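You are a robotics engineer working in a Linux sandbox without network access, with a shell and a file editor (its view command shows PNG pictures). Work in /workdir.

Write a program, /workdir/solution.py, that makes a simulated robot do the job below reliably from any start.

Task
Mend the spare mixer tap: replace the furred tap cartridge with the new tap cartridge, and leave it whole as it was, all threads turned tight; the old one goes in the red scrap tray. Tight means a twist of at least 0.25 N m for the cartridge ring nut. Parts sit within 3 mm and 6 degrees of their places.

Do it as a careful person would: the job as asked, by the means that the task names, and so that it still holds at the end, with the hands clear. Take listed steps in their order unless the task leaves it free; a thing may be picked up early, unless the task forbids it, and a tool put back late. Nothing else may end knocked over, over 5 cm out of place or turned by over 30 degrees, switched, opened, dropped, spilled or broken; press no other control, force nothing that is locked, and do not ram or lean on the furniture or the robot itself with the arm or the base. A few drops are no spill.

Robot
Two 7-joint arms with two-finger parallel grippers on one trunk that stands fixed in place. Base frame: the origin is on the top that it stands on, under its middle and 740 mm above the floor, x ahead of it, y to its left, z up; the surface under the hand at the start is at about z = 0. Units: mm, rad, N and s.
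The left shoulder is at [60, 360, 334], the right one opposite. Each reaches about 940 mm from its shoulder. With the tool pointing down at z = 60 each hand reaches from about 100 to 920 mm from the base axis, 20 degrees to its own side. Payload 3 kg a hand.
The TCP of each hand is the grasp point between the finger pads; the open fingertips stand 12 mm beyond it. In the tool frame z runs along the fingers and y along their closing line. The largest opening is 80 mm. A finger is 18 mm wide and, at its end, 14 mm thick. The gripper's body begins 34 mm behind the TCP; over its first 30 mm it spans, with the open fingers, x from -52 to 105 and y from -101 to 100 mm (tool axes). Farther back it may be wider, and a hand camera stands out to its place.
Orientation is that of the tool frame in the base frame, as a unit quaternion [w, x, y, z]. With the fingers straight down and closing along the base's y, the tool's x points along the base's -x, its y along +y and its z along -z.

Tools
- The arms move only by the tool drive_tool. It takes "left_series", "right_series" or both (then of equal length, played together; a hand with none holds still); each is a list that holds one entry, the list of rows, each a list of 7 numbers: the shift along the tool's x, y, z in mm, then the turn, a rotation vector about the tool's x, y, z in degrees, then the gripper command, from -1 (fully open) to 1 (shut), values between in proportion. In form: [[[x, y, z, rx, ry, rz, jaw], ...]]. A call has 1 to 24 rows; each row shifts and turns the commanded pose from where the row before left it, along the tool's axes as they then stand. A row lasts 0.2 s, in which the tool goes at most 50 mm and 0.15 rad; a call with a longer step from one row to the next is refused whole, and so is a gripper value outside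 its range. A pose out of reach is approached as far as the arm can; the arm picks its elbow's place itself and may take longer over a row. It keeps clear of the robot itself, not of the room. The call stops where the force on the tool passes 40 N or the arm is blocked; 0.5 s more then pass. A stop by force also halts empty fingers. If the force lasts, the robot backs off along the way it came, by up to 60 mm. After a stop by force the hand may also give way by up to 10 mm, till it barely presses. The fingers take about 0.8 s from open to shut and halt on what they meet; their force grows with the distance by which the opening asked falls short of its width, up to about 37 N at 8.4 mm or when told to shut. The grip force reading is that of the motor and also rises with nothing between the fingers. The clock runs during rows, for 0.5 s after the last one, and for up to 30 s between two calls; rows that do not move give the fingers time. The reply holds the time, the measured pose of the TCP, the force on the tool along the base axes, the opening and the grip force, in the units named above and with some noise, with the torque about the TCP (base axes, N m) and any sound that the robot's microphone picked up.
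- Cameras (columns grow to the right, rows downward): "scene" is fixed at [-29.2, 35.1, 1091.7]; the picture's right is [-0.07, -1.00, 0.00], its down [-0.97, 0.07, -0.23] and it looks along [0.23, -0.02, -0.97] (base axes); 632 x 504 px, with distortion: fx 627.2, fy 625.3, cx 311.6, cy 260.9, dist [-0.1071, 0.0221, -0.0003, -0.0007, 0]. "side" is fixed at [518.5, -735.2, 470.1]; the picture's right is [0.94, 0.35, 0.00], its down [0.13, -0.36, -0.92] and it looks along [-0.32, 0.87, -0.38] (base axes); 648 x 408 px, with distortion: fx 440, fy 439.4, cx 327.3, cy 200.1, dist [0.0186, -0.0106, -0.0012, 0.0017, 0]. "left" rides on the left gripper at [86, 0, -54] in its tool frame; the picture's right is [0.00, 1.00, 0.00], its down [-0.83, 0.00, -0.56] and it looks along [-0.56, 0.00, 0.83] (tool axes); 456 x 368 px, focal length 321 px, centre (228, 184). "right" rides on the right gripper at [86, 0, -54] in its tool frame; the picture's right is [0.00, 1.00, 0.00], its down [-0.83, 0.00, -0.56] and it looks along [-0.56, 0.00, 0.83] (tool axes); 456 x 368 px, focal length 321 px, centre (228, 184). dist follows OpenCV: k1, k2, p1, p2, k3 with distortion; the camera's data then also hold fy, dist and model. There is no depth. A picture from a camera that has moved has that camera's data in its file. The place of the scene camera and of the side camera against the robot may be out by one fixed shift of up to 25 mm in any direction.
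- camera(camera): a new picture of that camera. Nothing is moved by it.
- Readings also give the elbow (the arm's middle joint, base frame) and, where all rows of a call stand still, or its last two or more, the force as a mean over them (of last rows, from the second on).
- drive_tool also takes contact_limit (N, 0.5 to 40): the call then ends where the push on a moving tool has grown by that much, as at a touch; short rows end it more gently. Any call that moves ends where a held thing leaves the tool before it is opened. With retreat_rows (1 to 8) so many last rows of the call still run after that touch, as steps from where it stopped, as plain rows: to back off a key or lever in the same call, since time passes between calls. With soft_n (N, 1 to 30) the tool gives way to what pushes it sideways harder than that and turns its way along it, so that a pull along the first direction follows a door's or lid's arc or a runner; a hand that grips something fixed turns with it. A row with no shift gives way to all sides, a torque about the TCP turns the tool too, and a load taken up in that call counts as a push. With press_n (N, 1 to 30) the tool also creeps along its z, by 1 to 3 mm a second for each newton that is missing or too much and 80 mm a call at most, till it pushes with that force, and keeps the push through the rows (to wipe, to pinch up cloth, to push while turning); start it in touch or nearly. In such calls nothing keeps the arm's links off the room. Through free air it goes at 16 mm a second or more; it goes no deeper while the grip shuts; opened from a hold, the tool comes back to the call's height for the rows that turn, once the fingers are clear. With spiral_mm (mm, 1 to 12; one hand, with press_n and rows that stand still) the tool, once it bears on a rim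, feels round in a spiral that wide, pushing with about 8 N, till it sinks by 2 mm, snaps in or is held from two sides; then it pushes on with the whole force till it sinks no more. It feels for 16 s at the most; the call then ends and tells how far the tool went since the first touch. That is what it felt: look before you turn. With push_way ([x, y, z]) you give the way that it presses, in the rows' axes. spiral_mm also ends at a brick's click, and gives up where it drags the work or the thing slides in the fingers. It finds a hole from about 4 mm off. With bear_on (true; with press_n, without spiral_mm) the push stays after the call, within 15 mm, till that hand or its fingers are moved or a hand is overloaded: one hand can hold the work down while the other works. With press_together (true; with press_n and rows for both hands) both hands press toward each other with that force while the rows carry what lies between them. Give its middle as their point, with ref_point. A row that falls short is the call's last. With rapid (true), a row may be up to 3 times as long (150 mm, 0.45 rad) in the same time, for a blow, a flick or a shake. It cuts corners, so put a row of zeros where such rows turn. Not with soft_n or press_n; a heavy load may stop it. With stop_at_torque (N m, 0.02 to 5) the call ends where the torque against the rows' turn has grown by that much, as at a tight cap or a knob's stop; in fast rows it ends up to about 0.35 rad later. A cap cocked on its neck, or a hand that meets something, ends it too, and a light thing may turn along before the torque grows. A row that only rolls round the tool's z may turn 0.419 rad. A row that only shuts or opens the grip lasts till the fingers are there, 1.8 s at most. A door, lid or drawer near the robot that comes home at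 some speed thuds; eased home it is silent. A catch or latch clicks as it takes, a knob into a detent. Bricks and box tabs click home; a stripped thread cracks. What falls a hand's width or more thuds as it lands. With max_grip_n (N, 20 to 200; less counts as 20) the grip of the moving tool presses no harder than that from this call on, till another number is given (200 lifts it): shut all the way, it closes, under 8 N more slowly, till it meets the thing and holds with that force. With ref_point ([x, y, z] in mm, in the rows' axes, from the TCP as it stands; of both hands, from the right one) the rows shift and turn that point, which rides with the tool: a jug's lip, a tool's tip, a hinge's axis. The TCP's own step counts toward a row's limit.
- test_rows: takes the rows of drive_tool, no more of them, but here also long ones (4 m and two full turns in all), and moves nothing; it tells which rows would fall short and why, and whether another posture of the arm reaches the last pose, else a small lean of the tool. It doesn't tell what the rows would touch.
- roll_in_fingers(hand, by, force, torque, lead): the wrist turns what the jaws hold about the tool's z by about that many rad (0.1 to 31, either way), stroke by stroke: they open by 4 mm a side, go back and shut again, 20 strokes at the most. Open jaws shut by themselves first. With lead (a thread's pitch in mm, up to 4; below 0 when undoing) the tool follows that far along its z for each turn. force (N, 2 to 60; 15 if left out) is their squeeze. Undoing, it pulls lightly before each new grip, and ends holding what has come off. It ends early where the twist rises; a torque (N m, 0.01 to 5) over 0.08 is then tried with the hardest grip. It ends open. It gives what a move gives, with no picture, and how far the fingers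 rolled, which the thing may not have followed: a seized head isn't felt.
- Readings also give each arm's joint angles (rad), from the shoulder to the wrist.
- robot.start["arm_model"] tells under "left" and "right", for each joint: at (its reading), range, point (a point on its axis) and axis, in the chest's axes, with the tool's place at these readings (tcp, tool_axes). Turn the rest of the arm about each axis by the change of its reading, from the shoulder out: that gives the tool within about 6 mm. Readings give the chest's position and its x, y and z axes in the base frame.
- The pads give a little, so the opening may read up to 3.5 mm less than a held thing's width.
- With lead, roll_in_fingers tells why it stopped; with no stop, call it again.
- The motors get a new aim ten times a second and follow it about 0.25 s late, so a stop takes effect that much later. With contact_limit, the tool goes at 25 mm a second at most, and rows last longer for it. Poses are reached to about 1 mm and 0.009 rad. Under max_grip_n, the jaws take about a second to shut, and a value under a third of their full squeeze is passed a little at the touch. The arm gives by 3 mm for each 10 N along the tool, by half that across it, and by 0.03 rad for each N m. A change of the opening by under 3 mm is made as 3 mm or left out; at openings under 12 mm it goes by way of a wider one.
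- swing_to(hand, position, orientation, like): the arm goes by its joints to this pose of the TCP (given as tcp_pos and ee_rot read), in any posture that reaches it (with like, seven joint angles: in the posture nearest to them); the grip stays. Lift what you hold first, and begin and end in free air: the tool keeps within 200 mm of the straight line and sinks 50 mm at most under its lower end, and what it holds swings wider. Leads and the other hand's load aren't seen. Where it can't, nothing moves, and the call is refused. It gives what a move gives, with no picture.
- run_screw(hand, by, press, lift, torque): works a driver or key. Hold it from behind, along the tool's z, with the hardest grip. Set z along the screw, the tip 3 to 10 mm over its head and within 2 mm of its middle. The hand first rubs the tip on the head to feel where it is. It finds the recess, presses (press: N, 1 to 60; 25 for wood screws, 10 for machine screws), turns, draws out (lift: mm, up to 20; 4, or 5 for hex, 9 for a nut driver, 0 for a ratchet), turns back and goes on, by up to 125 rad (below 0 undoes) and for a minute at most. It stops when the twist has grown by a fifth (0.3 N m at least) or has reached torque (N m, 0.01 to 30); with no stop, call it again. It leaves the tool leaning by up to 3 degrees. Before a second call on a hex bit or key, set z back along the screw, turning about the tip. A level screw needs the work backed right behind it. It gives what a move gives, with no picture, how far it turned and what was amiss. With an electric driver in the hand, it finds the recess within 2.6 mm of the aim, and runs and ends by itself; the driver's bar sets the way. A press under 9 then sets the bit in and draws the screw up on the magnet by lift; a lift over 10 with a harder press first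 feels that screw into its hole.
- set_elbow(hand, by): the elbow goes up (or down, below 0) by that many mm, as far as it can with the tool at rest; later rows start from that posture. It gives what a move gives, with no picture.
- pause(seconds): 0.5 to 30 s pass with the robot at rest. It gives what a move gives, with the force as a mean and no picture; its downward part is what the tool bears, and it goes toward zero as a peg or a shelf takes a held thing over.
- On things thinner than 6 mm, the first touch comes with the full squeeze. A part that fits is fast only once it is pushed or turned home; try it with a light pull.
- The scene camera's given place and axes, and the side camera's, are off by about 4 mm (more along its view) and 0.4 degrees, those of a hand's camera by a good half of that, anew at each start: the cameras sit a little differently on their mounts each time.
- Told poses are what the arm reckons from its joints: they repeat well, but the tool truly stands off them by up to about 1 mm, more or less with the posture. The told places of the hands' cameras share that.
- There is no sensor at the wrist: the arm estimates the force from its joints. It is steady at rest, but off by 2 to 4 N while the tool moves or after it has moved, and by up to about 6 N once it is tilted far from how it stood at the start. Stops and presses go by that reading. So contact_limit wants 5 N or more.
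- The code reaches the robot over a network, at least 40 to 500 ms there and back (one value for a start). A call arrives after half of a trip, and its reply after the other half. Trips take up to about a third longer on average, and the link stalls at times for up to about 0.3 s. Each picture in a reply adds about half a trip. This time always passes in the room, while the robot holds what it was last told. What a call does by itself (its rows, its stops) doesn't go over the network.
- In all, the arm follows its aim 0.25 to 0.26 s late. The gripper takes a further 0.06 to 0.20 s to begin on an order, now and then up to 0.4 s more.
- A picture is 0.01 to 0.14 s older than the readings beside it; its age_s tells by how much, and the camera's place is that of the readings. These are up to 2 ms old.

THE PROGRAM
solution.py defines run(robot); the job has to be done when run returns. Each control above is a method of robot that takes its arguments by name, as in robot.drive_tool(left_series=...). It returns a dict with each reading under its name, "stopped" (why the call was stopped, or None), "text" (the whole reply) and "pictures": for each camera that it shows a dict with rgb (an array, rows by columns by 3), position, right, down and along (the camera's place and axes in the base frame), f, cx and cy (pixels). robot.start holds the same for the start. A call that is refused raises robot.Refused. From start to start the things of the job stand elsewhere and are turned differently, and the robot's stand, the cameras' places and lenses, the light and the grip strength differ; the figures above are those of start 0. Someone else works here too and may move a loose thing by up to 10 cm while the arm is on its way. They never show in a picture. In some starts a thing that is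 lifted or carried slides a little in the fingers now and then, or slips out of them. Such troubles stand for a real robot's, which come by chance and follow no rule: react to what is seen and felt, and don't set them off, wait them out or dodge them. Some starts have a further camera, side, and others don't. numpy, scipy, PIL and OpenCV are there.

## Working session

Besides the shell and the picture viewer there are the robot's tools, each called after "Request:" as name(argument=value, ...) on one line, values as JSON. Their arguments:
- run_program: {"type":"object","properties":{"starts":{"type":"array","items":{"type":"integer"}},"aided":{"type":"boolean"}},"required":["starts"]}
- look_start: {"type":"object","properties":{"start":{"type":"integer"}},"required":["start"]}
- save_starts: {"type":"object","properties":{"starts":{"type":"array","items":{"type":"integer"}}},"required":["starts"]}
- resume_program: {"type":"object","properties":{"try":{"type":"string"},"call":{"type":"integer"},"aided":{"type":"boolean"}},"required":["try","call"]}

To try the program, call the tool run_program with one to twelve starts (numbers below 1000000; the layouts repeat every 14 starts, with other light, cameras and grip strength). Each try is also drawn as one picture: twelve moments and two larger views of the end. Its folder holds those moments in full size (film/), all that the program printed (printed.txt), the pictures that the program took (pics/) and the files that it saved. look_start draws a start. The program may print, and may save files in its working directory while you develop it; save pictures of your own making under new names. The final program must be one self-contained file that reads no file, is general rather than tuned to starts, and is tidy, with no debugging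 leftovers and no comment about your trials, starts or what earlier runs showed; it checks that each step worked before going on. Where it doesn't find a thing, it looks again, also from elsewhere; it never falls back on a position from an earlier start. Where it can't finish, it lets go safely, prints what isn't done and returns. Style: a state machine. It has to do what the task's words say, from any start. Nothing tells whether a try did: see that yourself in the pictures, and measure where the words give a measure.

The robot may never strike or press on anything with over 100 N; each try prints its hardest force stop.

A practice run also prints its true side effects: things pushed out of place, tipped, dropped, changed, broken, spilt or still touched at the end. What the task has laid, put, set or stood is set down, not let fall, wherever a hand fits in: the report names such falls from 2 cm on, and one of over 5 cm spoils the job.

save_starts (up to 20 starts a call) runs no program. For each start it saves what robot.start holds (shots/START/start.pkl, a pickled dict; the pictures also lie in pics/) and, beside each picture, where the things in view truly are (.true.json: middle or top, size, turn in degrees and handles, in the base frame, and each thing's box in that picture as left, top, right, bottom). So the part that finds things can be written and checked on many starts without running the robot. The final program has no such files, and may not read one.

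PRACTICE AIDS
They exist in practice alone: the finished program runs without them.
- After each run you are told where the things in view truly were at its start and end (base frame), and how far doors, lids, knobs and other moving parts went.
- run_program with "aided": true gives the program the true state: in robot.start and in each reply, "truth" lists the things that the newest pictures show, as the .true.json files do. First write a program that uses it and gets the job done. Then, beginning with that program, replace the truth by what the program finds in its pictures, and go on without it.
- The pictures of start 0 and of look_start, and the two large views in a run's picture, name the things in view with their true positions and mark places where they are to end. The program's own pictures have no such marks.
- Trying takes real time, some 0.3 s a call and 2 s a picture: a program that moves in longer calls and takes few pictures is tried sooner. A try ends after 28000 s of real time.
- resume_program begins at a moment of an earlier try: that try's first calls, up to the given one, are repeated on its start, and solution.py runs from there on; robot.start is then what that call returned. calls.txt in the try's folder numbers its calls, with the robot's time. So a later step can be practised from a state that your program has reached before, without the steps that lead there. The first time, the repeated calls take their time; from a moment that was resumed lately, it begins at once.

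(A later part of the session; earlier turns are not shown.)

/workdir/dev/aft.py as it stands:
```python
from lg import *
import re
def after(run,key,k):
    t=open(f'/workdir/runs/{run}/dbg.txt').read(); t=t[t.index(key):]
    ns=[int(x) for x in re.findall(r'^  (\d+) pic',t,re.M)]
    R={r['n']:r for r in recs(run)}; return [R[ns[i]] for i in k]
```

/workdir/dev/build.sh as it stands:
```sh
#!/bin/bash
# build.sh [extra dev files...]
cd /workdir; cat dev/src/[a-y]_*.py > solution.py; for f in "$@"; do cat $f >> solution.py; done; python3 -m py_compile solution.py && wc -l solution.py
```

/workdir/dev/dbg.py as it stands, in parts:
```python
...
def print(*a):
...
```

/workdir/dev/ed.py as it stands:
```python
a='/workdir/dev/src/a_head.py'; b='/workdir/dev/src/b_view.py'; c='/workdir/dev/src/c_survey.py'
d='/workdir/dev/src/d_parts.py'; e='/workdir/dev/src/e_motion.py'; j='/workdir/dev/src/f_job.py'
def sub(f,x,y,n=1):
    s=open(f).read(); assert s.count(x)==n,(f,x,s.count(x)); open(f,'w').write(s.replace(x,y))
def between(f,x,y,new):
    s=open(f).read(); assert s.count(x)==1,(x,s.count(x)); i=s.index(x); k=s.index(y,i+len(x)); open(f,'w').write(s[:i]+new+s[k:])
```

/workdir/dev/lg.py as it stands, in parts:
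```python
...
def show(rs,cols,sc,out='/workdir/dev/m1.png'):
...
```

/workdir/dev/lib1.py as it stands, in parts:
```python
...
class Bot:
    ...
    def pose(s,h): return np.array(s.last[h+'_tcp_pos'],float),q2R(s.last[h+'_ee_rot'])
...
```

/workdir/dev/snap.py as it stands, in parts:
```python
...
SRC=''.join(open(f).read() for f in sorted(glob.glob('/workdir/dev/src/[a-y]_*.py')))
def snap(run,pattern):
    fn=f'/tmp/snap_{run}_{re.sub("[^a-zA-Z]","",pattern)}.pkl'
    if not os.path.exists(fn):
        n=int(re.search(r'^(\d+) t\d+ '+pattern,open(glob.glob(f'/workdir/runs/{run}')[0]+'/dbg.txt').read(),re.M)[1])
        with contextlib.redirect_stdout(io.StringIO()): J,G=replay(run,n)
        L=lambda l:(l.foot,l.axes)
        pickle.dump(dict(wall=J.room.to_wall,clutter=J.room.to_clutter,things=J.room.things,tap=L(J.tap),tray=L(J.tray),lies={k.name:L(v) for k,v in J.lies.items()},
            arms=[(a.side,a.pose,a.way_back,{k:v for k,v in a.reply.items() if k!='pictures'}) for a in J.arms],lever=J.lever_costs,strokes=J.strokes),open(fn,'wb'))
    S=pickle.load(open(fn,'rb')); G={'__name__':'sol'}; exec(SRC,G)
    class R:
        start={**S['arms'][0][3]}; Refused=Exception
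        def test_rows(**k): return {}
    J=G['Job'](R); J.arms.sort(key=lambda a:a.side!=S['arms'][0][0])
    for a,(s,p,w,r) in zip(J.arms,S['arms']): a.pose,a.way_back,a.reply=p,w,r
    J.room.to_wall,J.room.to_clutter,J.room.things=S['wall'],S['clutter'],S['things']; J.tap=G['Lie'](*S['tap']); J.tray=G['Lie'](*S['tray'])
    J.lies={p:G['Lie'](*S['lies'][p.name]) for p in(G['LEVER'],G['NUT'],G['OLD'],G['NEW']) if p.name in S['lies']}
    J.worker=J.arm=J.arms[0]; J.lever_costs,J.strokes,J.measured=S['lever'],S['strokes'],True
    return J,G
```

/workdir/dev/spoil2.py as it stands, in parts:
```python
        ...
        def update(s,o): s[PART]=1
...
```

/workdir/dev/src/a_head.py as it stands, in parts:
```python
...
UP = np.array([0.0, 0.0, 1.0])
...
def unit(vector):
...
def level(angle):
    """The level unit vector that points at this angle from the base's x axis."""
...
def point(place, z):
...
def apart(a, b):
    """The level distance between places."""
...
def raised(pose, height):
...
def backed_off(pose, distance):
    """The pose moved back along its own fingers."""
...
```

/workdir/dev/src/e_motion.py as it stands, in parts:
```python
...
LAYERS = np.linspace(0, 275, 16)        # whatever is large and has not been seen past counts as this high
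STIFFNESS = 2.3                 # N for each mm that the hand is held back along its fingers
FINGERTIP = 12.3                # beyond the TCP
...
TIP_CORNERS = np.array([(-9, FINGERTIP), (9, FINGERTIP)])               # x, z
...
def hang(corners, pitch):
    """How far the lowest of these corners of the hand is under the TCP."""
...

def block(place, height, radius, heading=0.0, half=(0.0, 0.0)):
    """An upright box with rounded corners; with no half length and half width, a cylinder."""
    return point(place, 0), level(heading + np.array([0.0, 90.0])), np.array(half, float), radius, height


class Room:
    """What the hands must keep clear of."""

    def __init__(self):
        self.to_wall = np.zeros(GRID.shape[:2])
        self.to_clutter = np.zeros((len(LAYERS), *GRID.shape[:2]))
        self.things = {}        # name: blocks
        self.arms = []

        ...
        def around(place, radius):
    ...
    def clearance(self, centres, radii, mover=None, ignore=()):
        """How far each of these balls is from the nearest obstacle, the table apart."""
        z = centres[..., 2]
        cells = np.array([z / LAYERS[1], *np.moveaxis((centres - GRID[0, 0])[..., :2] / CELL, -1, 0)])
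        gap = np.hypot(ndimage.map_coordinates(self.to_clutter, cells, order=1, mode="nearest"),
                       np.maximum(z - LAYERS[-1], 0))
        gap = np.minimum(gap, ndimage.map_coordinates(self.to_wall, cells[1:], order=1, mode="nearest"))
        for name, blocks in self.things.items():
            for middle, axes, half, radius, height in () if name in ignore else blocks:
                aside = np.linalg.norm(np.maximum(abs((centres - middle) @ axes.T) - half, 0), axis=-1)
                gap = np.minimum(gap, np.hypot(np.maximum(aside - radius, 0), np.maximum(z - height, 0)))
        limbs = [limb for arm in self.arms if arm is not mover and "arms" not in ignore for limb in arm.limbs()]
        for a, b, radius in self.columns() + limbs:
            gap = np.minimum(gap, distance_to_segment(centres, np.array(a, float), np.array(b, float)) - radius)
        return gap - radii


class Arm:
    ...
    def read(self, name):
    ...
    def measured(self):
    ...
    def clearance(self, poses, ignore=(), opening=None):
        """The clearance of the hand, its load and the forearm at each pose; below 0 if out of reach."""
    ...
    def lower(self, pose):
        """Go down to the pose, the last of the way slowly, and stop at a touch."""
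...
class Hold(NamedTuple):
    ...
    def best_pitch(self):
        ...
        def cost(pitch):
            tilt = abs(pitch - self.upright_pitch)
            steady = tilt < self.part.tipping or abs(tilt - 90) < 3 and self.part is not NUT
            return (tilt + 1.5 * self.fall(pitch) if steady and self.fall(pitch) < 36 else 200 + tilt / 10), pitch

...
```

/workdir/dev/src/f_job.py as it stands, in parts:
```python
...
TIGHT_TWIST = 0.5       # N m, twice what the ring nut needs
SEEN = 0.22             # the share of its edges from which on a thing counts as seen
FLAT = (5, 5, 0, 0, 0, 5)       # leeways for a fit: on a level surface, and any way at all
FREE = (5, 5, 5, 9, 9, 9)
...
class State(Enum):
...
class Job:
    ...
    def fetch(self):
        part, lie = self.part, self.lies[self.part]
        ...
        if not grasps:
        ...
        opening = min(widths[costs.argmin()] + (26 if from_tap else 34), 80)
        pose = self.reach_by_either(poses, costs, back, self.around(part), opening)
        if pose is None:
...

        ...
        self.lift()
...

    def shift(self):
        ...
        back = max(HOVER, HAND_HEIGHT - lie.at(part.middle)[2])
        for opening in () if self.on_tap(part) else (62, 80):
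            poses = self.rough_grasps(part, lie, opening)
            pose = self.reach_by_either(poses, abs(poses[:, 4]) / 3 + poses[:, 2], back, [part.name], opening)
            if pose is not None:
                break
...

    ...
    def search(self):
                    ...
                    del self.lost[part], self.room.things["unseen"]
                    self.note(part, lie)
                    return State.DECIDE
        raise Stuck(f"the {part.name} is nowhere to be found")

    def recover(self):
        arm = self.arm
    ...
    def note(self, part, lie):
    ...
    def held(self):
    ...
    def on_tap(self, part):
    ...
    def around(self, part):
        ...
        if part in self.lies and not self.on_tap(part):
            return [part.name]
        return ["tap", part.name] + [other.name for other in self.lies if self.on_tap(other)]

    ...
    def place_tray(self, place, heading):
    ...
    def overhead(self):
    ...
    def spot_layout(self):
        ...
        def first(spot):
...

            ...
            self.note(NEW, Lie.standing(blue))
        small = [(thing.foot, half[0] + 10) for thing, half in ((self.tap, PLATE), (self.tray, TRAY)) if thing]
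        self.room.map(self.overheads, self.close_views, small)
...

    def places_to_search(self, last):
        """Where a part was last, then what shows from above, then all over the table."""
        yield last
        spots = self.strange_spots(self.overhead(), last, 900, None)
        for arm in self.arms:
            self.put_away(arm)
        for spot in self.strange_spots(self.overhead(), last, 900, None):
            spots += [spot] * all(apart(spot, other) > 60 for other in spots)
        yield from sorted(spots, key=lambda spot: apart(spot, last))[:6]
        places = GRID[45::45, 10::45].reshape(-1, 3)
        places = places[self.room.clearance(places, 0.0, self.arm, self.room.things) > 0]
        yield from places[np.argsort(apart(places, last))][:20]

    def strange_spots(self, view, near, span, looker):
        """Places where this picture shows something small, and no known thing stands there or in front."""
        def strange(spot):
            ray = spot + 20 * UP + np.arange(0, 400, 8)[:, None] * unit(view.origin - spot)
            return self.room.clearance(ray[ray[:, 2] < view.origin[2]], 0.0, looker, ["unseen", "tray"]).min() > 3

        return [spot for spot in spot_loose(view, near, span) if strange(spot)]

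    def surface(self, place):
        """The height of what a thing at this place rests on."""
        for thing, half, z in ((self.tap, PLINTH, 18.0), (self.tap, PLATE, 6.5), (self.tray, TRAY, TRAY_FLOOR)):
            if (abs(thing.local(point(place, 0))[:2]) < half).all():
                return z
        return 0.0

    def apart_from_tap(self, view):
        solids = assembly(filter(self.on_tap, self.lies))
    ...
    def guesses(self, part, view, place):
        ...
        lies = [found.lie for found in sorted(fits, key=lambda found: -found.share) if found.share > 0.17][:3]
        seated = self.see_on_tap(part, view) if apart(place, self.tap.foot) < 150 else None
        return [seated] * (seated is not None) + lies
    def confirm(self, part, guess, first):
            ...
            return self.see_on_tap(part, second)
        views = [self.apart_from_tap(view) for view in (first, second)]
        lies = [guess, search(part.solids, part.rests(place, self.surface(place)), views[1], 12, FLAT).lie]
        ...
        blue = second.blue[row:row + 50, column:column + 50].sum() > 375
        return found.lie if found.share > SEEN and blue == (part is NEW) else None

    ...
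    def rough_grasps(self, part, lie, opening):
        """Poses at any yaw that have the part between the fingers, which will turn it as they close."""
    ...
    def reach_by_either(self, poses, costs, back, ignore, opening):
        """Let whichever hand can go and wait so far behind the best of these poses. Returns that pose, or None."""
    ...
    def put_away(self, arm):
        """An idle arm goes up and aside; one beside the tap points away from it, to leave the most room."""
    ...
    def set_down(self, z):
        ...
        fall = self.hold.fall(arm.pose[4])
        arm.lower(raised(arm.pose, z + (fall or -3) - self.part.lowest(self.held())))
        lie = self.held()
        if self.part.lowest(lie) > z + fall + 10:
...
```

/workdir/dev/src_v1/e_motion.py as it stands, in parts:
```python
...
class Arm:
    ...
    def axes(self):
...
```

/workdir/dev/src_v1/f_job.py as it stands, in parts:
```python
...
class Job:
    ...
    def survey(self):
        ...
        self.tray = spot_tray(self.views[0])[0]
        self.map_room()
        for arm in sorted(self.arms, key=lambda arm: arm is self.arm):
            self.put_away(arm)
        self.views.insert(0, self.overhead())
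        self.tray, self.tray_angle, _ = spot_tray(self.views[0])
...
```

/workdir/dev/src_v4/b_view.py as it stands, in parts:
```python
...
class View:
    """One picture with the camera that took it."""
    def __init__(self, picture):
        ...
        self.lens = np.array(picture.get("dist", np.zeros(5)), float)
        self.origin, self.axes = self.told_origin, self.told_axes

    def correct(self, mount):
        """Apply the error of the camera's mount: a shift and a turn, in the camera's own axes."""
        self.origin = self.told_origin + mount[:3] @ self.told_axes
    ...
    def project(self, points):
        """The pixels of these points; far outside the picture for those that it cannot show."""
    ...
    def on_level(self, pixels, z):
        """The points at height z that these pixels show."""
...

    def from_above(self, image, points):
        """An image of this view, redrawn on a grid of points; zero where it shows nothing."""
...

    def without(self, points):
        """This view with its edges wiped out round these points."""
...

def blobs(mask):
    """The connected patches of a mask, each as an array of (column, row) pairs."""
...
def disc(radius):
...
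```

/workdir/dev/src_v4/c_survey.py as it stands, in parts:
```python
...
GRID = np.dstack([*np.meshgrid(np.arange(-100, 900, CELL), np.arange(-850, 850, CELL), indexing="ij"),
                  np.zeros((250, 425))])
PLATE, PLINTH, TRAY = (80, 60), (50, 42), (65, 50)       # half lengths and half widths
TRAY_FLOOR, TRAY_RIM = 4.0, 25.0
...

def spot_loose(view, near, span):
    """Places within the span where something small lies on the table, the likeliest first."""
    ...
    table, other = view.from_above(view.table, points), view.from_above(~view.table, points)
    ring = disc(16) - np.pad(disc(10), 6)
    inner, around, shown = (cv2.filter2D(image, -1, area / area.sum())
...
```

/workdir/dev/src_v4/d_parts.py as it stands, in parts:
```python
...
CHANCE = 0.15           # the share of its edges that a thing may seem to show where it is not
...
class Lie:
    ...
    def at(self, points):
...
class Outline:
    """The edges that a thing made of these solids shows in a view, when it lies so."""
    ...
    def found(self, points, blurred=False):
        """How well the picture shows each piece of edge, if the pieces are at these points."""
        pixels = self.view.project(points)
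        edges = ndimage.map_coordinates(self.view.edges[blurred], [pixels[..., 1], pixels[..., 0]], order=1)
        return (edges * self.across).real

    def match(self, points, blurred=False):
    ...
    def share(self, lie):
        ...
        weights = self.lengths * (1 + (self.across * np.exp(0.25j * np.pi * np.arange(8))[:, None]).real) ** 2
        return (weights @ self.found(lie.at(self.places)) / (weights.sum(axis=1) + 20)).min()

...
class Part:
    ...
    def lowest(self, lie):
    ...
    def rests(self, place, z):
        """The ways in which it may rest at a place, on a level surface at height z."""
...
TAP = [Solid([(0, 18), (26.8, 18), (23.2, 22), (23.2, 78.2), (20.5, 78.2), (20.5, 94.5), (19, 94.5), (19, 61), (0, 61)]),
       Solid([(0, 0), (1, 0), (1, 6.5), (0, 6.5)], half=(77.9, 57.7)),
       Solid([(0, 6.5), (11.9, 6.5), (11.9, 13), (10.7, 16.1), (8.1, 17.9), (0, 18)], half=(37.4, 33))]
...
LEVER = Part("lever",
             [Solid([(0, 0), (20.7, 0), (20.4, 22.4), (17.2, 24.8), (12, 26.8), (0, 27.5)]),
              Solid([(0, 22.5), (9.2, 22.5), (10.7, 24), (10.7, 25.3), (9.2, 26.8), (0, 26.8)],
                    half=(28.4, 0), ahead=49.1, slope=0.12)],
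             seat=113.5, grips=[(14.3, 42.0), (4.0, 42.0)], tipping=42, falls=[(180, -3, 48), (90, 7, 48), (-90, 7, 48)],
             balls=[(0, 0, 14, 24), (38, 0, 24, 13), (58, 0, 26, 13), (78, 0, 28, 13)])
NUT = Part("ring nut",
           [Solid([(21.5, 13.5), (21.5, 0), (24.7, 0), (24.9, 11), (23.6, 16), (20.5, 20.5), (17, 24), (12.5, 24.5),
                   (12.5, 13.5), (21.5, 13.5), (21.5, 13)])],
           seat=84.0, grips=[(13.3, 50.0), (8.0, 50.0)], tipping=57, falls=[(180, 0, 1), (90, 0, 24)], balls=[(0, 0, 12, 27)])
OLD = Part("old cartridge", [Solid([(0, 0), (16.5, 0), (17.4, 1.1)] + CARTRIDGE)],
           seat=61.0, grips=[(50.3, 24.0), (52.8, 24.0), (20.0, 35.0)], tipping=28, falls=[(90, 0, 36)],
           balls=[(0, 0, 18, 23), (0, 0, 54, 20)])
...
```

View /workdir/dev/m1.png

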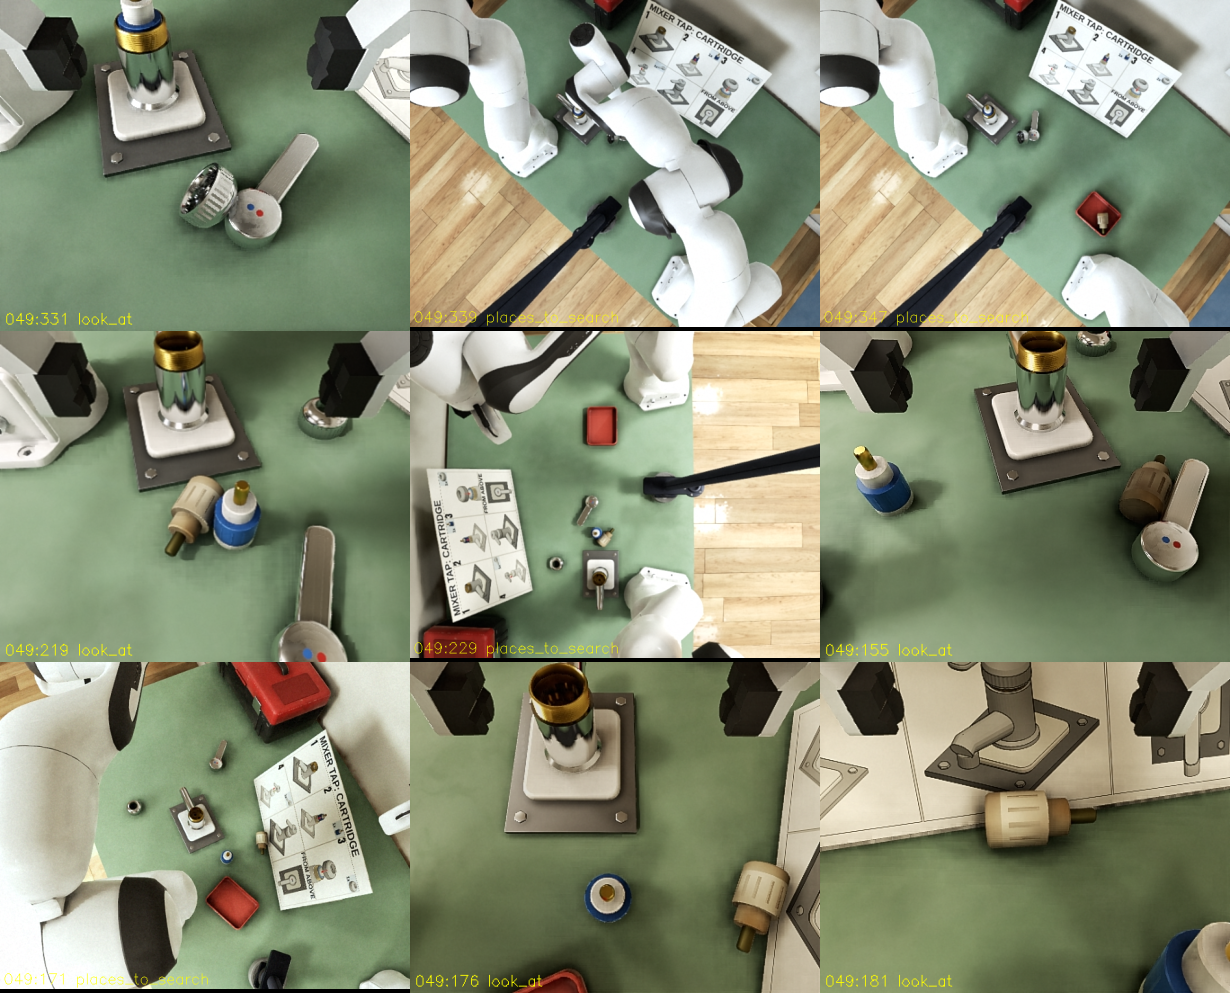

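```bash
cd /workdir/dev; cat > /tmp/x.py <<'E'
from ed import *
between(b,'''    def without(self, points):''','''def blobs(mask):''','''    def covered(self, shapes):
        """The pixels that these convex shapes cover, each given by its corners."""
        mask = np.zeros(self.rgb.shape[:2], np.uint8)
        for corners in shapes:
            cv2.fillConvexPoly(mask, cv2.convexHull(np.clip(self.project(corners), -3000, 3000).astype(np.int32)), 1)
        return mask > 0

    def unchanged(self, before):
        """The pixels that look as they did in an earlier view of the same, fixed camera."""
        change = self.logs - before.logs
        return abs(change - np.median(change, axis=(0, 1))).max(axis=2) < 0.25

    def without(self, pixels, points):
        """This view with its edges wiped out at these pixels and round these points."""
        view, kept = copy(self), (~pixels).astype(np.float32)
        for pixel in np.rint(self.project(points)).astype(int).tolist():
            cv2.circle(kept, pixel, 4, 0, -1)
        view.edges = [edges * kept for edges in self.edges]
        return view


''')
between(c,'''def spot_loose(view, near, span):''','''    ring = disc(16)''','''def spot_loose(view, known, near, span):
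    """Places within the span where something small shows that is neither table nor known, the likeliest first."""
    points, plain = GRID + 15 * UP, view.table | view.red | known
    table, other = view.from_above(plain, points), view.from_above(~plain, points)
''')
between(e,'''def block(place,''','''class Room:''','''class Block:
    """An upright box with rounded corners; with no half length and half width, a cylinder."""

    def __init__(self, place, height, radius, heading=0.0, half=(0.0, 0.0)):
        self.middle, self.height, self.radius = point(place, 0), height, radius
        self.axes, self.half = level(heading + np.array([0.0, 90.0])), np.array(half, float)

    def corners(self):
        ways = level(np.arange(15, 360, 30.0))
        rim = self.middle + (np.sign(ways @ self.axes.T) * self.half) @ self.axes + self.radius * ways
        return np.vstack([rim, rim + self.height * UP])

    def distance(self, points):
        aside = np.linalg.norm(np.maximum(abs((points - self.middle) @ self.axes.T) - self.half, 0), axis=-1)
        return np.hypot(np.maximum(aside - self.radius, 0), np.maximum(points[..., 2] - self.height, 0))


''')
between(e,'''            for middle, axes, half, radius, height in () if name''','''        limbs = [''','''            for block in () if name in ignore else blocks:
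                gap = np.minimum(gap, block.distance(centres))
''')
import re
s=open(j).read(); s=re.sub(r'\bblock\(','Block(',s); open(j,'w').write(s)
sub(j,'''        self.room.things["tray"] = [Block(place, TRAY_RIM, 12, heading, np.array(TRAY) - 10)]
''','''        self.room.things["tray"] = [Block(place, TRAY_RIM, 12, heading, np.array(TRAY) - 10)]
        self.room.things["tray's rim"] = [
            Block(self.tray.foot + TRAY[n % 2] * level(heading + 90 * n), TRAY_RIM, 0, heading + 90 * n, (0, TRAY[1 - n % 2]))
            for n in range(4)]
''')
sub(j,'''            return [part.name]
''','''            return [part.name, "tray"]
''')
sub(j,"back, [part.name], opening)","back, self.around(part), opening)")
between(j,'''    def places_to_search(self, last):''','''    def surface(self, place):''','''    def places_to_search(self, last):
        """Where a part was last, then what has changed as seen from above, then all over the table."""
        yield last
        spots = self.strange_spots(self.overhead(), last, 900, self.overheads[0])
        for arm in self.arms:
            self.put_away(arm)
        for spot in self.strange_spots(self.overhead(), last, 900, self.overheads[0]):
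            spots = [spot] + [other for other in spots if apart(spot, other) > 50]
        yield from sorted(spots, key=lambda spot: apart(spot, last))[:6]
        places = GRID[45::45, 10::45].reshape(-1, 3)
        places = places[self.room.clearance(places, 0.0, self.arm, self.room.things) > 0]
        yield from places[np.argsort(apart(places, last))][:20]

    def strange_spots(self, view, near, span, before=None):
        """Places where this picture shows something small that is not known, or that an earlier one did not show."""
        def in_sight(spot):
            ray = spot + 20 * UP + np.arange(0, 400, 8)[:, None] * unit(view.origin - spot)
            looker = None if before else self.arm
            return self.room.clearance(ray[ray[:, 2] < view.origin[2]], 0.0, looker, self.room.things).min() > -10

        blocks = [block for name, blocks in self.room.things.items() for block in blocks
                  if name not in ("unseen", "tray") and (block.height > 20 or not before)]
        known = view.covered(block.corners() for block in blocks) | (view.unchanged(before) if before else False)
        return list(filter(in_sight, spot_loose(view, known, near, span)))

''')
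between(j,'''    def apart_from_tap(self, view):''','''        seated = self.see_on_tap''','''    def unexplained(self, view):
        """This view without the edges of the tap and of the other parts."""
        others = view.covered(lie.at(solid.places) for part, lie in self.lies.items() for solid in part.solids)
        return view.without(ndimage.binary_dilation(others), self.tap.at(Outline(TAP, self.tap, view).places))

    def guesses(self, part, view, place):
        """The lies that this picture suggests for the part round the place, the likeliest first."""
        spots = [spot for spot in self.strange_spots(view, place, 190) if view.project(spot)[1] < 0.8 * len(view.rgb)][:5]
        spots += [place] * all(apart(spot, place) > 20 for spot in spots)
        plain = self.unexplained(view)
        fits = [search(part.solids, part.rests(spot, self.surface(spot)), plain, 20, FLAT) for spot in spots]
        lies = [found.lie for found in sorted(fits, key=lambda found: -found.share) if found.share > 0.17][:3]
''')
sub(j,"views = [self.apart_from_tap(view) for view in (first, second)]","views = [self.unexplained(view) for view in (first, second)]\n        self.close_views += views")
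sub(j,'''        small = [(thing.foot''','''        self.map_room()

    def map_room(self):
        small = [(thing.foot''')
sub(j,'''                    self.note(part, lie)
                    return State.DECIDE
''','''                    self.note(part, lie)
                    self.map_room()
                    self.scrapped |= part is OLD and self.surface(lie.at(part.middle)) == TRAY_FLOOR
                    return State.DECIDE
''')
sub(e,"else 200 + tilt / 10), pitch","else 200 + abs(pitch) / 10), pitch")
sub(j,'''        arm.lower(raised(arm.pose, z + (fall or -3) - self.part.lowest(self.held())))
''','''        floor = z + hang(TIP_CORNERS, arm.pose[4]) + 1
        arm.lower(raised(arm.pose, max(z + (fall or -3) - self.part.lowest(self.held()), floor - arm.pose[2])))
''')
E
PYTHONPATH=. python3 /tmp/x.py; cd ..; dev/build.sh; cd dev; python3 - <<'E'
s=open('snap.py').read()
s=s.replace("things=J.room.things,","things={k:[b if isinstance(b,tuple) else (b.middle,b.axes,b.half,b.radius,b.height) for b in v] for k,v in J.room.things.items()},over=[V(v) for v in J.overheads],close=[V(v) for v in J.close_views],shift=J.scene_shift,mounts=[a.mount for a in J.arms],")
s=s.replace("L=lambda l:(l.foot,l.axes)","L=lambda l:(l.foot,l.axes); V=lambda v:{k:x for k,x in v.__dict__.items() if k in'rgb told_origin told_axes focal centre lens origin axes'.split()}")
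s=s.replace("S['wall'],S['clutter'],S['things'];","S['wall'],S['clutter'],{k:[G['Block'](m,h,r,G['bearing'](a[0]),hf) for m,a,hf,r,h in v] for k,v in S['things'].items()};")
s=s.replace("    return J,G","    def V(d): v=G['View'].__new__(G['View']); v.__dict__.update(d); return v\n    J.overheads=[V(d) for d in S['over']]; J.close_views=[V(d) for d in S['close']]; J.scene_shift=S['shift']\n    for a,m in zip(J.arms,S['mounts']): a.mount=m\n    J.place_tray(J.tray.foot,J.tray.heading)\n    return J,G")
s=s.replace("def snap(run,pattern):","def snap(run,pattern,key=''):").replace('''re.sub("[^a-zA-Z]","",pattern)''','''re.sub("[^a-zA-Z]","",pattern+key)''')
s=s.replace("n=int(re.search(r'^(\\d+) t\\d+ '+pattern,open(glob.glob(f'/workdir/runs/{run}')[0]+'/dbg.txt').read(),re.M)[1])","t=open(glob.glob(f'/workdir/runs/{run}')[0]+'/dbg.txt').read(); n=int(re.search(r'^(\\d+) t\\d+ '+pattern,t[t.index(key):],re.M)[1])")
open('snap.py','w').write(s)
E
rm -f /tmp/snap_*; cat > t35.py <<'E'
from snap import *
from aft import after,show
import time,cv2
np.set_printoptions(precision=0,suppress=True,linewidth=200)
CASES=[('049_start58','ring'),('049_start60','old'),('049_start63','old'),('049_start67','old'),('049_start61','lever'),('049_start62','old')]
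for run_,nm in CASES[int(sys.argv[1])::2]:
    J,G=snap(run_,'SEARCH','DROPPED '+nm); globals().update({k:v for k,v in G.items() if not k.startswith('__')})
    part={'ring':NUT,'old':OLD,'lever':LEVER}[nm]; rs=after(run_,'DROPPED '+nm,range(2 if '62' in run_ else 5))
    tn={'ring':'cartridge ring','old':'furred','lever':'mixer lever'}[nm]
    true=next(t for r in rs for t in r['truth'] if t['name'].startswith(tn)); print('==',run_,nm,true['centre'],true['tilt'])
    hand=[r for r in rs if r['cam']!='scene'][0]; v=View(hand['pic']).correct(J.arm.mount); place=v.on_level(v.centre,15)
    t=time.time(); print(' hand spots',np.array(J.strange_spots(v,place,190))[:,:2].tolist() if J.strange_spots(v,place,190) else [],'guesses',[(l.at(part.middle),round(l.tilt)) for l in J.guesses(part,v,place)],'%.0fs'%(time.time()-t))
    for r in rs:
        if r['cam']=='scene':
            v=View(r['pic']); v.origin=v.told_origin+J.scene_shift
            for a in J.arms: a.reply=r['rd']; a.pose=a.measured()
            print(' scene spots',[s[:2].tolist() for s in J.strange_spots(v,place,900,J.overheads[0])])
E
(python3 t35.py 0 > /tmp/o0 2>&1 & python3 t35.py 1 > /tmp/o1 2>&1; wait); cat /tmp/o0 /tmp/o1 | cut -c1-330
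```

```text
1879 solution.py
== 049_start58 ring [233.0, 155.0, 22.0] 124
 hand spots [[236.0, 166.0], [84.0, 290.0], [400.0, 278.0]] guesses [(array([ 63. , 287.5,  24.8]), 90), (array([233.3, 152.1,  24.8]), 90), (array([408.4, 269.2,  24.8]), 90)] 5s
 scene spots [[244.0, 178.0], [540.0, 270.0], [268.0, 394.0], [252.0, 266.0], [136.0, -30.0], [488.0, 526.0], [740.0, 326.0], [96.0, -170.0], [432.0, 530.0], [440.0, 30.0], [404.0, -270.0], [456.0, -174.0], [280.0, -334.0], [444.0, -230.0], [444.0, -130.0], [716.0, 394.0], [140.0, -210.0], [592.0, 274.0], [664.0, 302.0], [604.0,
 scene spots [[236.0, 162.0], [248.0, 350.0]]
== 049_start63 old [328.0, 26.0, 17.0] 90
 hand spots [[312.0, 18.0]] guesses [] 3s
 scene spots [[520.0, -198.0], [156.0, -94.0], [576.0, -22.0], [468.0, 6.0], [476.0, -146.0], [176.0, -254.0], [308.0, 194.0], [352.0, -314.0], [248.0, -374.0], [244.0, -342.0], [136.0, -318.0], [420.0, -550.0], [256.0, -478.0], [440.0, -666.0], [196.0, -578.0], [252.0, -642.0]]
 scene spots [[236.0, -394.0], [308.0, 194.0], [308.0, 10.0], [236.0, -442.0], [324.0, -610.0], [300.0, -666.0], [284.0, -542.0], [208.0, -642.0], [36.0, -510.0]]
== 049_start61 lever [469.0, 312.0, 13.0] 177
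 hand spots [[432.0, 302.0]] guesses [] 6s
 scene spots [[508.0, 314.0], [324.0, 210.0], [712.0, 170.0], [704.0, -98.0], [308.0, 22.0], [628.0, -78.0], [-52.0, -446.0], [164.0, -294.0], [696.0, -22.0], [312.0, -194.0], [576.0, 210.0], [572.0, 246.0], [292.0, 302.0], [488.0, 246.0], [592.0, -2.0], [224.0, -306.0], [556.0, 58.0], [496.0, -242.0], [492.0, -274.0], [472.0, -
 scene spots [[508.0, 314.0], [440.0, 310.0], [292.0, 306.0]]
== 049_start60 old [189.0, 161.0, 17.0] 90
 hand spots [[184.0, 158.0], [64.0, 274.0], [236.0, 146.0]] guesses [(array([199.2, 171.5,  17.3]), 90), (array([199.2, 171.5,  17.3]), 90), (array([224.4, 148.5,  18. ]), 0)] 7s
 scene spots [[244.0, 238.0], [184.0, 154.0], [96.0, -190.0], [-100.0, 166.0], [-100.0, -322.0], [-12.0, -254.0], [96.0, -278.0], [200.0, -318.0], [-56.0, -206.0], [228.0, 138.0], [196.0, -482.0], [0.0, -182.0], [152.0, -278.0], [228.0, -402.0], [520.0, -50.0], [-96.0, 70.0]]
 scene spots [[552.0, -182.0], [188.0, 158.0], [728.0, -326.0], [228.0, 138.0], [740.0, -378.0], [628.0, -258.0], [472.0, -286.0], [252.0, -530.0], [340.0, -434.0], [624.0, -366.0], [396.0, -522.0], [496.0, -534.0]]
== 049_start67 old [357.0, 129.0, 17.0] 90
 hand spots [[364.0, 114.0], [520.0, 258.0], [468.0, 158.0]] guesses [(array([369.1, 135.1,  17.3]), 90)] 5s
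 scene spots [[600.0, 70.0], [616.0, 402.0], [600.0, 302.0], [68.0, 250.0], [236.0, 522.0], [196.0, 270.0], [164.0, 374.0], [296.0, 178.0], [504.0, 142.0], [364.0, 122.0], [184.0, 634.0], [308.0, 282.0]]
 scene spots [[376.0, 126.0], [-100.0, 378.0], [416.0, 362.0], [-4.0, 278.0], [632.0, 682.0], [552.0, 718.0], [748.0, 722.0], [428.0, 822.0]]
== 049_start62 old [232.0, -1.0, 17.0] 90
 hand spots [[236.0, 14.0]] guesses [(array([234.9,  13.8,  17.3]), 90)] 3s
```

```bash
cd /workdir/dev; cat > t36.py <<'E'
from snap import *
from aft import after,show
import time,cv2
np.set_printoptions(precision=0,suppress=True,linewidth=200)
CASES=[('049_start58','ring'),('049_start63','old'),('049_start61','lever')]; out=[]
for run_,nm in CASES:
    J,G=snap(run_,'SEARCH','DROPPED '+nm); globals().update({k:v for k,v in G.items() if not k.startswith('__')})
    part={'ring':NUT,'old':OLD,'lever':LEVER}[nm]; rs=after(run_,'DROPPED '+nm,range(5))
    hand=[r for r in rs if r['cam']!='scene'][0]; v=View(hand['pic']).correct(J.arm.mount); place=v.on_level(v.centre,15); plain=J.unexplained(v)
    spot=J.strange_spots(v,place,190)[0]; im=v.rgb.copy()
    for span,col in((20,(255,0,0)),(40,(255,255,0))):
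        t=time.time(); f=search(part.solids,part.rests(spot,0),plain,span,FLAT); o=Outline(part.solids,f.lie,v)
        print(run_,span,f.lie.at(part.middle),round(f.lie.tilt),'gain %.0f share %.2f mean %.2f'%(f.gain,f.share,f.gain/o.lengths.sum()+CHANCE),'%.1fs'%(time.time()-t))
        for p in v.project(f.lie.at(o.places)): cv2.circle(im,tuple(np.rint(p).astype(int).tolist()),0,col,-1)
    hand['im']=im; out.append(hand)
show(out,3,1.)
E
python3 t36.py
```

```text
049_start58 20 [233. 152.  25.] 90 gain 55 share 0.26 mean 0.36 0.4s
049_start58 40 [233. 152.  25.] 90 gain 55 share 0.26 mean 0.36 0.9s
049_start63 20 [315.  15.  17.] 90 gain 46 share 0.13 mean 0.30 0.6s
049_start63 40 [315.  15.  17.] 90 gain 46 share 0.13 mean 0.30 1.3s
049_start61 20 [420. 292.  14.] 0 gain 69 share 0.02 mean 0.31 2.0s
049_start61 40 [420. 292.  14.] 0 gain 69 share 0.02 mean 0.31 6.1s
```

View /workdir/dev/m1.png

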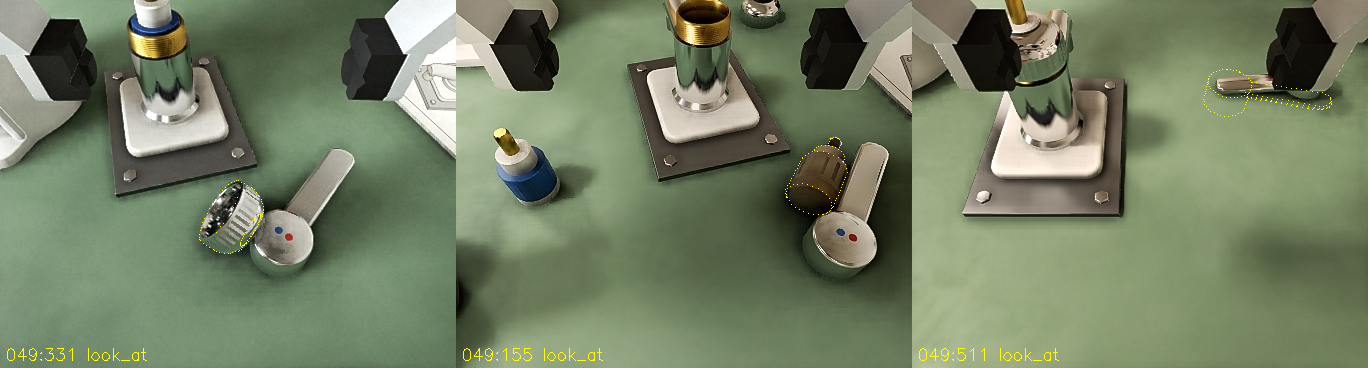

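```bash
cd /workdir/dev; cat > /tmp/x.py <<'E'
from ed import *
sub(b,'''        self.origin, self.axes = self.told_origin, self.told_axes

''','''        self.origin, self.axes = self.told_origin, self.told_axes
        self.kept = np.ones(self.rgb.shape[:2], np.float32)     # 0 where its edges have been wiped out

''')
between(b,'''        view, kept = copy(self)''','''        return view
''','''        view = copy(self)
        view.kept = (~pixels).astype(np.float32)
        for pixel in np.rint(self.project(points)).astype(int).tolist():
            cv2.circle(view.kept, pixel, 4, 0, -1)
        view.edges = [edges * view.kept for edges in self.edges]
''')
sub(b,'''    def from_above(self, image, points):''','''    def sample(self, image, points):
        """The values of an image of this view at these points."""
        pixels = self.project(points)
        return ndimage.map_coordinates(image, [pixels[..., 1], pixels[..., 0]], order=1)

    def from_above(self, image, points):''')
sub(d,'''        pixels = self.view.project(points)
        edges = ndimage.map_coordinates(self.view.edges[blurred], [pixels[..., 1], pixels[..., 0]], order=1)
        return (edges * self.across).real
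''','''        return (self.view.sample(self.view.edges[blurred], points) * self.across).real
''')
sub(d,'''        return (weights @ self.found(lie.at(self.places)) / (weights.sum(axis=1) + 20)).min()''','''        points = lie.at(self.places)
        return (weights @ self.found(points) / (weights @ self.view.sample(self.view.kept, points) + 20)).min()''')
between(j,'''        spots = self.strange_spots(self.overhead(), last, 900, self.overheads[0])
''','''        places = GRID[45''','''        for arm in self.arms:
            self.put_away(arm)
        spots = self.strange_spots(self.overhead(), last, 900, self.overheads[0])
        yield from sorted(spots, key=lambda spot: apart(spot, last))[:6]
''')
E
PYTHONPATH=. python3 /tmp/x.py; sed -i "s/v.__dict__.update(d); return v/v.__dict__.update(d); v.kept=np.ones(v.rgb.shape[:2],np.float32); return v/" snap.py; python3 t36.py; cat > t37.py <<'E'
from snap import *
from aft import after,show
np.set_printoptions(precision=0,suppress=True,linewidth=200)
run_='049_start67'
J,G=snap(run_,'SHIFT','DROPPED old'); globals().update({k:v for k,v in G.items() if not k.startswith('__')})
part=OLD; lie=J.lies[part]; print(lie.foot,lie.axes[:,2])
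for k in range(2):
    for op in(62,80):
        P=J.rough_grasps(part,lie,op); c=J.arm.clearance(np.stack([backed_off(P,d) for d in(0,40,85)]),J.around(part),op)
        for i in np.argsort(-c.min(0))[:3]: print(k,op,P[i],c[:,i])
    print(J.room.clearance(lie.at(part.middle)+np.array([[0,0,z] for z in(0,20,50,100,150)]),0.,J.arm,list(J.room.things)))
    J.close_views+=[View(r['pic']).correct(J.arm.mount) for r in after(run_,'DROPPED old',[-2,-1])]; J.map_room()
E
python3 t37.py
```

```text
049_start58 20 [233. 152.  25.] 90 gain 55 share 0.30 mean 0.36 0.6s
049_start58 40 [233. 152.  25.] 90 gain 55 share 0.30 mean 0.36 1.1s
049_start63 20 [315.  15.  17.] 90 gain 46 share 0.21 mean 0.30 0.8s
049_start63 40 [315.  15.  17.] 90 gain 46 share 0.21 mean 0.30 1.7s
049_start61 20 [420. 292.  14.] 0 gain 69 share 0.02 mean 0.31 2.4s
049_start61 40 [420. 292.  14.] 0 gain 69 share 0.02 mean 0.31 6.5s
[386.2 141.2  17.3] [-0.9 -0.3  0. ]
0 62 [369.3 135.2  17.3   0.   18. ] [-27. -27. -27.]
0 62 [369.3 135.2  17.3  15.   30. ] [-27. -27. -27.]
0 62 [369.3 135.2  17.3  60.  -20. ] [-27. -27. -27.]
0 80 [354.4 130.   17.3 300.   18. ] [-16.7  -9.1   6.4]
0 80 [354.4 130.   23.3 300.   18. ] [-16.7  -6.3   6.4]
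0 80 [369.3 135.2  23.3 135.  -20. ] [-22. -22. -22.]
[13.7 13.3 13.3 13.3 13.3]
1 62 [369.3 135.2  17.3   0.   18. ] [-27. -27. -27.]
1 62 [369.3 135.2  17.3  15.   30. ] [-27. -27. -27.]
1 62 [369.3 135.2  17.3  60.  -20. ] [-27. -27. -27.]
1 80 [354.4 130.   17.3 300.   18. ] [-16.7  -9.1   6.4]
1 80 [354.4 130.   23.3 300.   18. ] [-16.7  -6.3   6.4]
1 80 [369.3 135.2  23.3 135.  -20. ] [-22. -22. -22.]
[13.7 13.3 13.3 13.3 13.3]
```

```bash
cd /workdir/dev; cat > /tmp/x.py <<'E'
from ed import *
sub(j,"if found.share > 0.17][:3]","if found.share > GLIMPSED][:3]")
sub(j,"if found.share > SEEN and blue ==","if found.share > GLIMPSED and blue ==")
sub(j,"SEEN = 0.22             # the share of its edges from which on a thing counts as seen","SEEN = 0.22             # the share of its edges from which on a thing counts as seen\nGLIMPSED = 0.17         # the same for a thing that is seen from two sides")
sub(e,'''                       np.maximum(z - LAYERS[-1], 0))
''','''                       np.maximum(z - LAYERS[-1], 0)) + MARGIN * ("margin" in ignore)
''')
sub(e,'''STIFFNESS = 2.3 ''','''MARGIN = 22.0                   # by so much a large thing may be mapped too big
STIFFNESS = 2.3 ''')
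between(j,'''        for opening in () if self.on_tap(part) else (62, 80):''','''            if pose is not None:''','''        for opening, ignore in () if self.on_tap(part) else ((62, []), (80, []), (80, ["margin"])):
            poses = self.rough_grasps(part, lie, opening)
            pose = self.reach_by_either(poses, abs(poses[:, 4]) / 3 + poses[:, 2], back, self.around(part) + ignore, opening)
''')
E
PYTHONPATH=. python3 /tmp/x.py; cd ..; dev/build.sh dev/log.py dev/dbg.py dev/drop2.py; sed -n '/DROPPED old/,/DROPPED ring/p' runs/049_start58/dbg.txt | grep -v -E '^  [0-9]+ (drive|set_e|swing|test)' | sed -n '18,42p' | cut -c1-140
```

```text
1990 solution.py
217 t371 SCRAP old cartridge right
  223 pic right ['scrap', 'g'] new ta [336, 303, 34] -82 0 | cartri [189, 47, 13] 94 0 | mixer  [289, 155, 16] 126 0 | furred [202, -216, 69
  226 pic right ['scrap', 'g'] new ta [336, 303, 34] -82 0 | cartri [189, 47, 13] 94 0 | mixer  [289, 155, 16] 126 0 | furred [196, -234, 71
  228 pic right ['set_down', 'scrap'] new ta [336, 303, 34] -82 0 | cartri [189, 47, 13] 94 0 | mixer  [289, 155, 16] 126 0 | furred [191, -
    228 see_held  [-21.   -0.6  -2.3] up -101.9 share 0.23
  233 pic right ['scrap', 'g'] new ta [336, 303, 34] -82 0 | cartri [189, 47, 13] 94 0 | mixer  [289, 155, 16] 126 0 | furred [191, -242, 21
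    233 shows_in_tray True  share 0.23
233 t391 FETCH new cartridge right
  240 pic right ['see_again', 'g'] new ta [336, 303, 34] -82 0 | cartri [189, 47, 13] 94 0 | mixer  [289, 155, 16] 126 0
    240 see_again True new cartridge [335.5 302.1   0. ] h-0 t0 share 0.53
  243 pic right ['see_again', 'g'] new ta [397, 292, 34] -82 0 | cartri [189, 47, 13] 94 0 | mixer  [289, 155, 16] 126 0
    243 see_again False new cartridge [335.5 302.1   0. ] h-0 t0 share -0.01
   PRINT Looking for the new cartridge.
244 t412 SEARCH new cartridge right
  252 pic right ['look_at', 'search'] new ta [397, 292, 34] -82 0 | cartri [189, 47, 13] 94 0 | mixer  [289, 155, 16] 126 0
    252 see_on_tap  none share 0.43
    252 guesses  [([396.0, 292.0, 0.0], 0)] share 0.43
  256 pic right ['look_at', 'confirm'] new ta [397, 292, 34] -82 0 | cartri [189, 47, 13] 94 0 | mixer  [289, 155, 16] 126 0
    256 confirm  new cartridge [396.6 291.4   0. ] h-0 t0 share 0.50
256 t433 FETCH new cartridge right
  261 pic right ['see_again', 'g'] new ta [397, 292, 34] -82 0 | cartri [189, 47, 13] 94 0 | mixer  [289, 155, 16] 126 0
    261 see_again True new cartridge [397.3 291.4   0. ] h-0 t0 share 0.60
  263 pic right ['see_again', 'g'] new ta [397, 292, 34] -82 0 | cartri [189, 47, 13] 94 0 | mixer  [289, 155, 16] 126 0
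    263 see_again True new cartridge [397.2 291.    0. ] h-1 t0 share 0.60
   PRINT Looking for the new cartridge.
```

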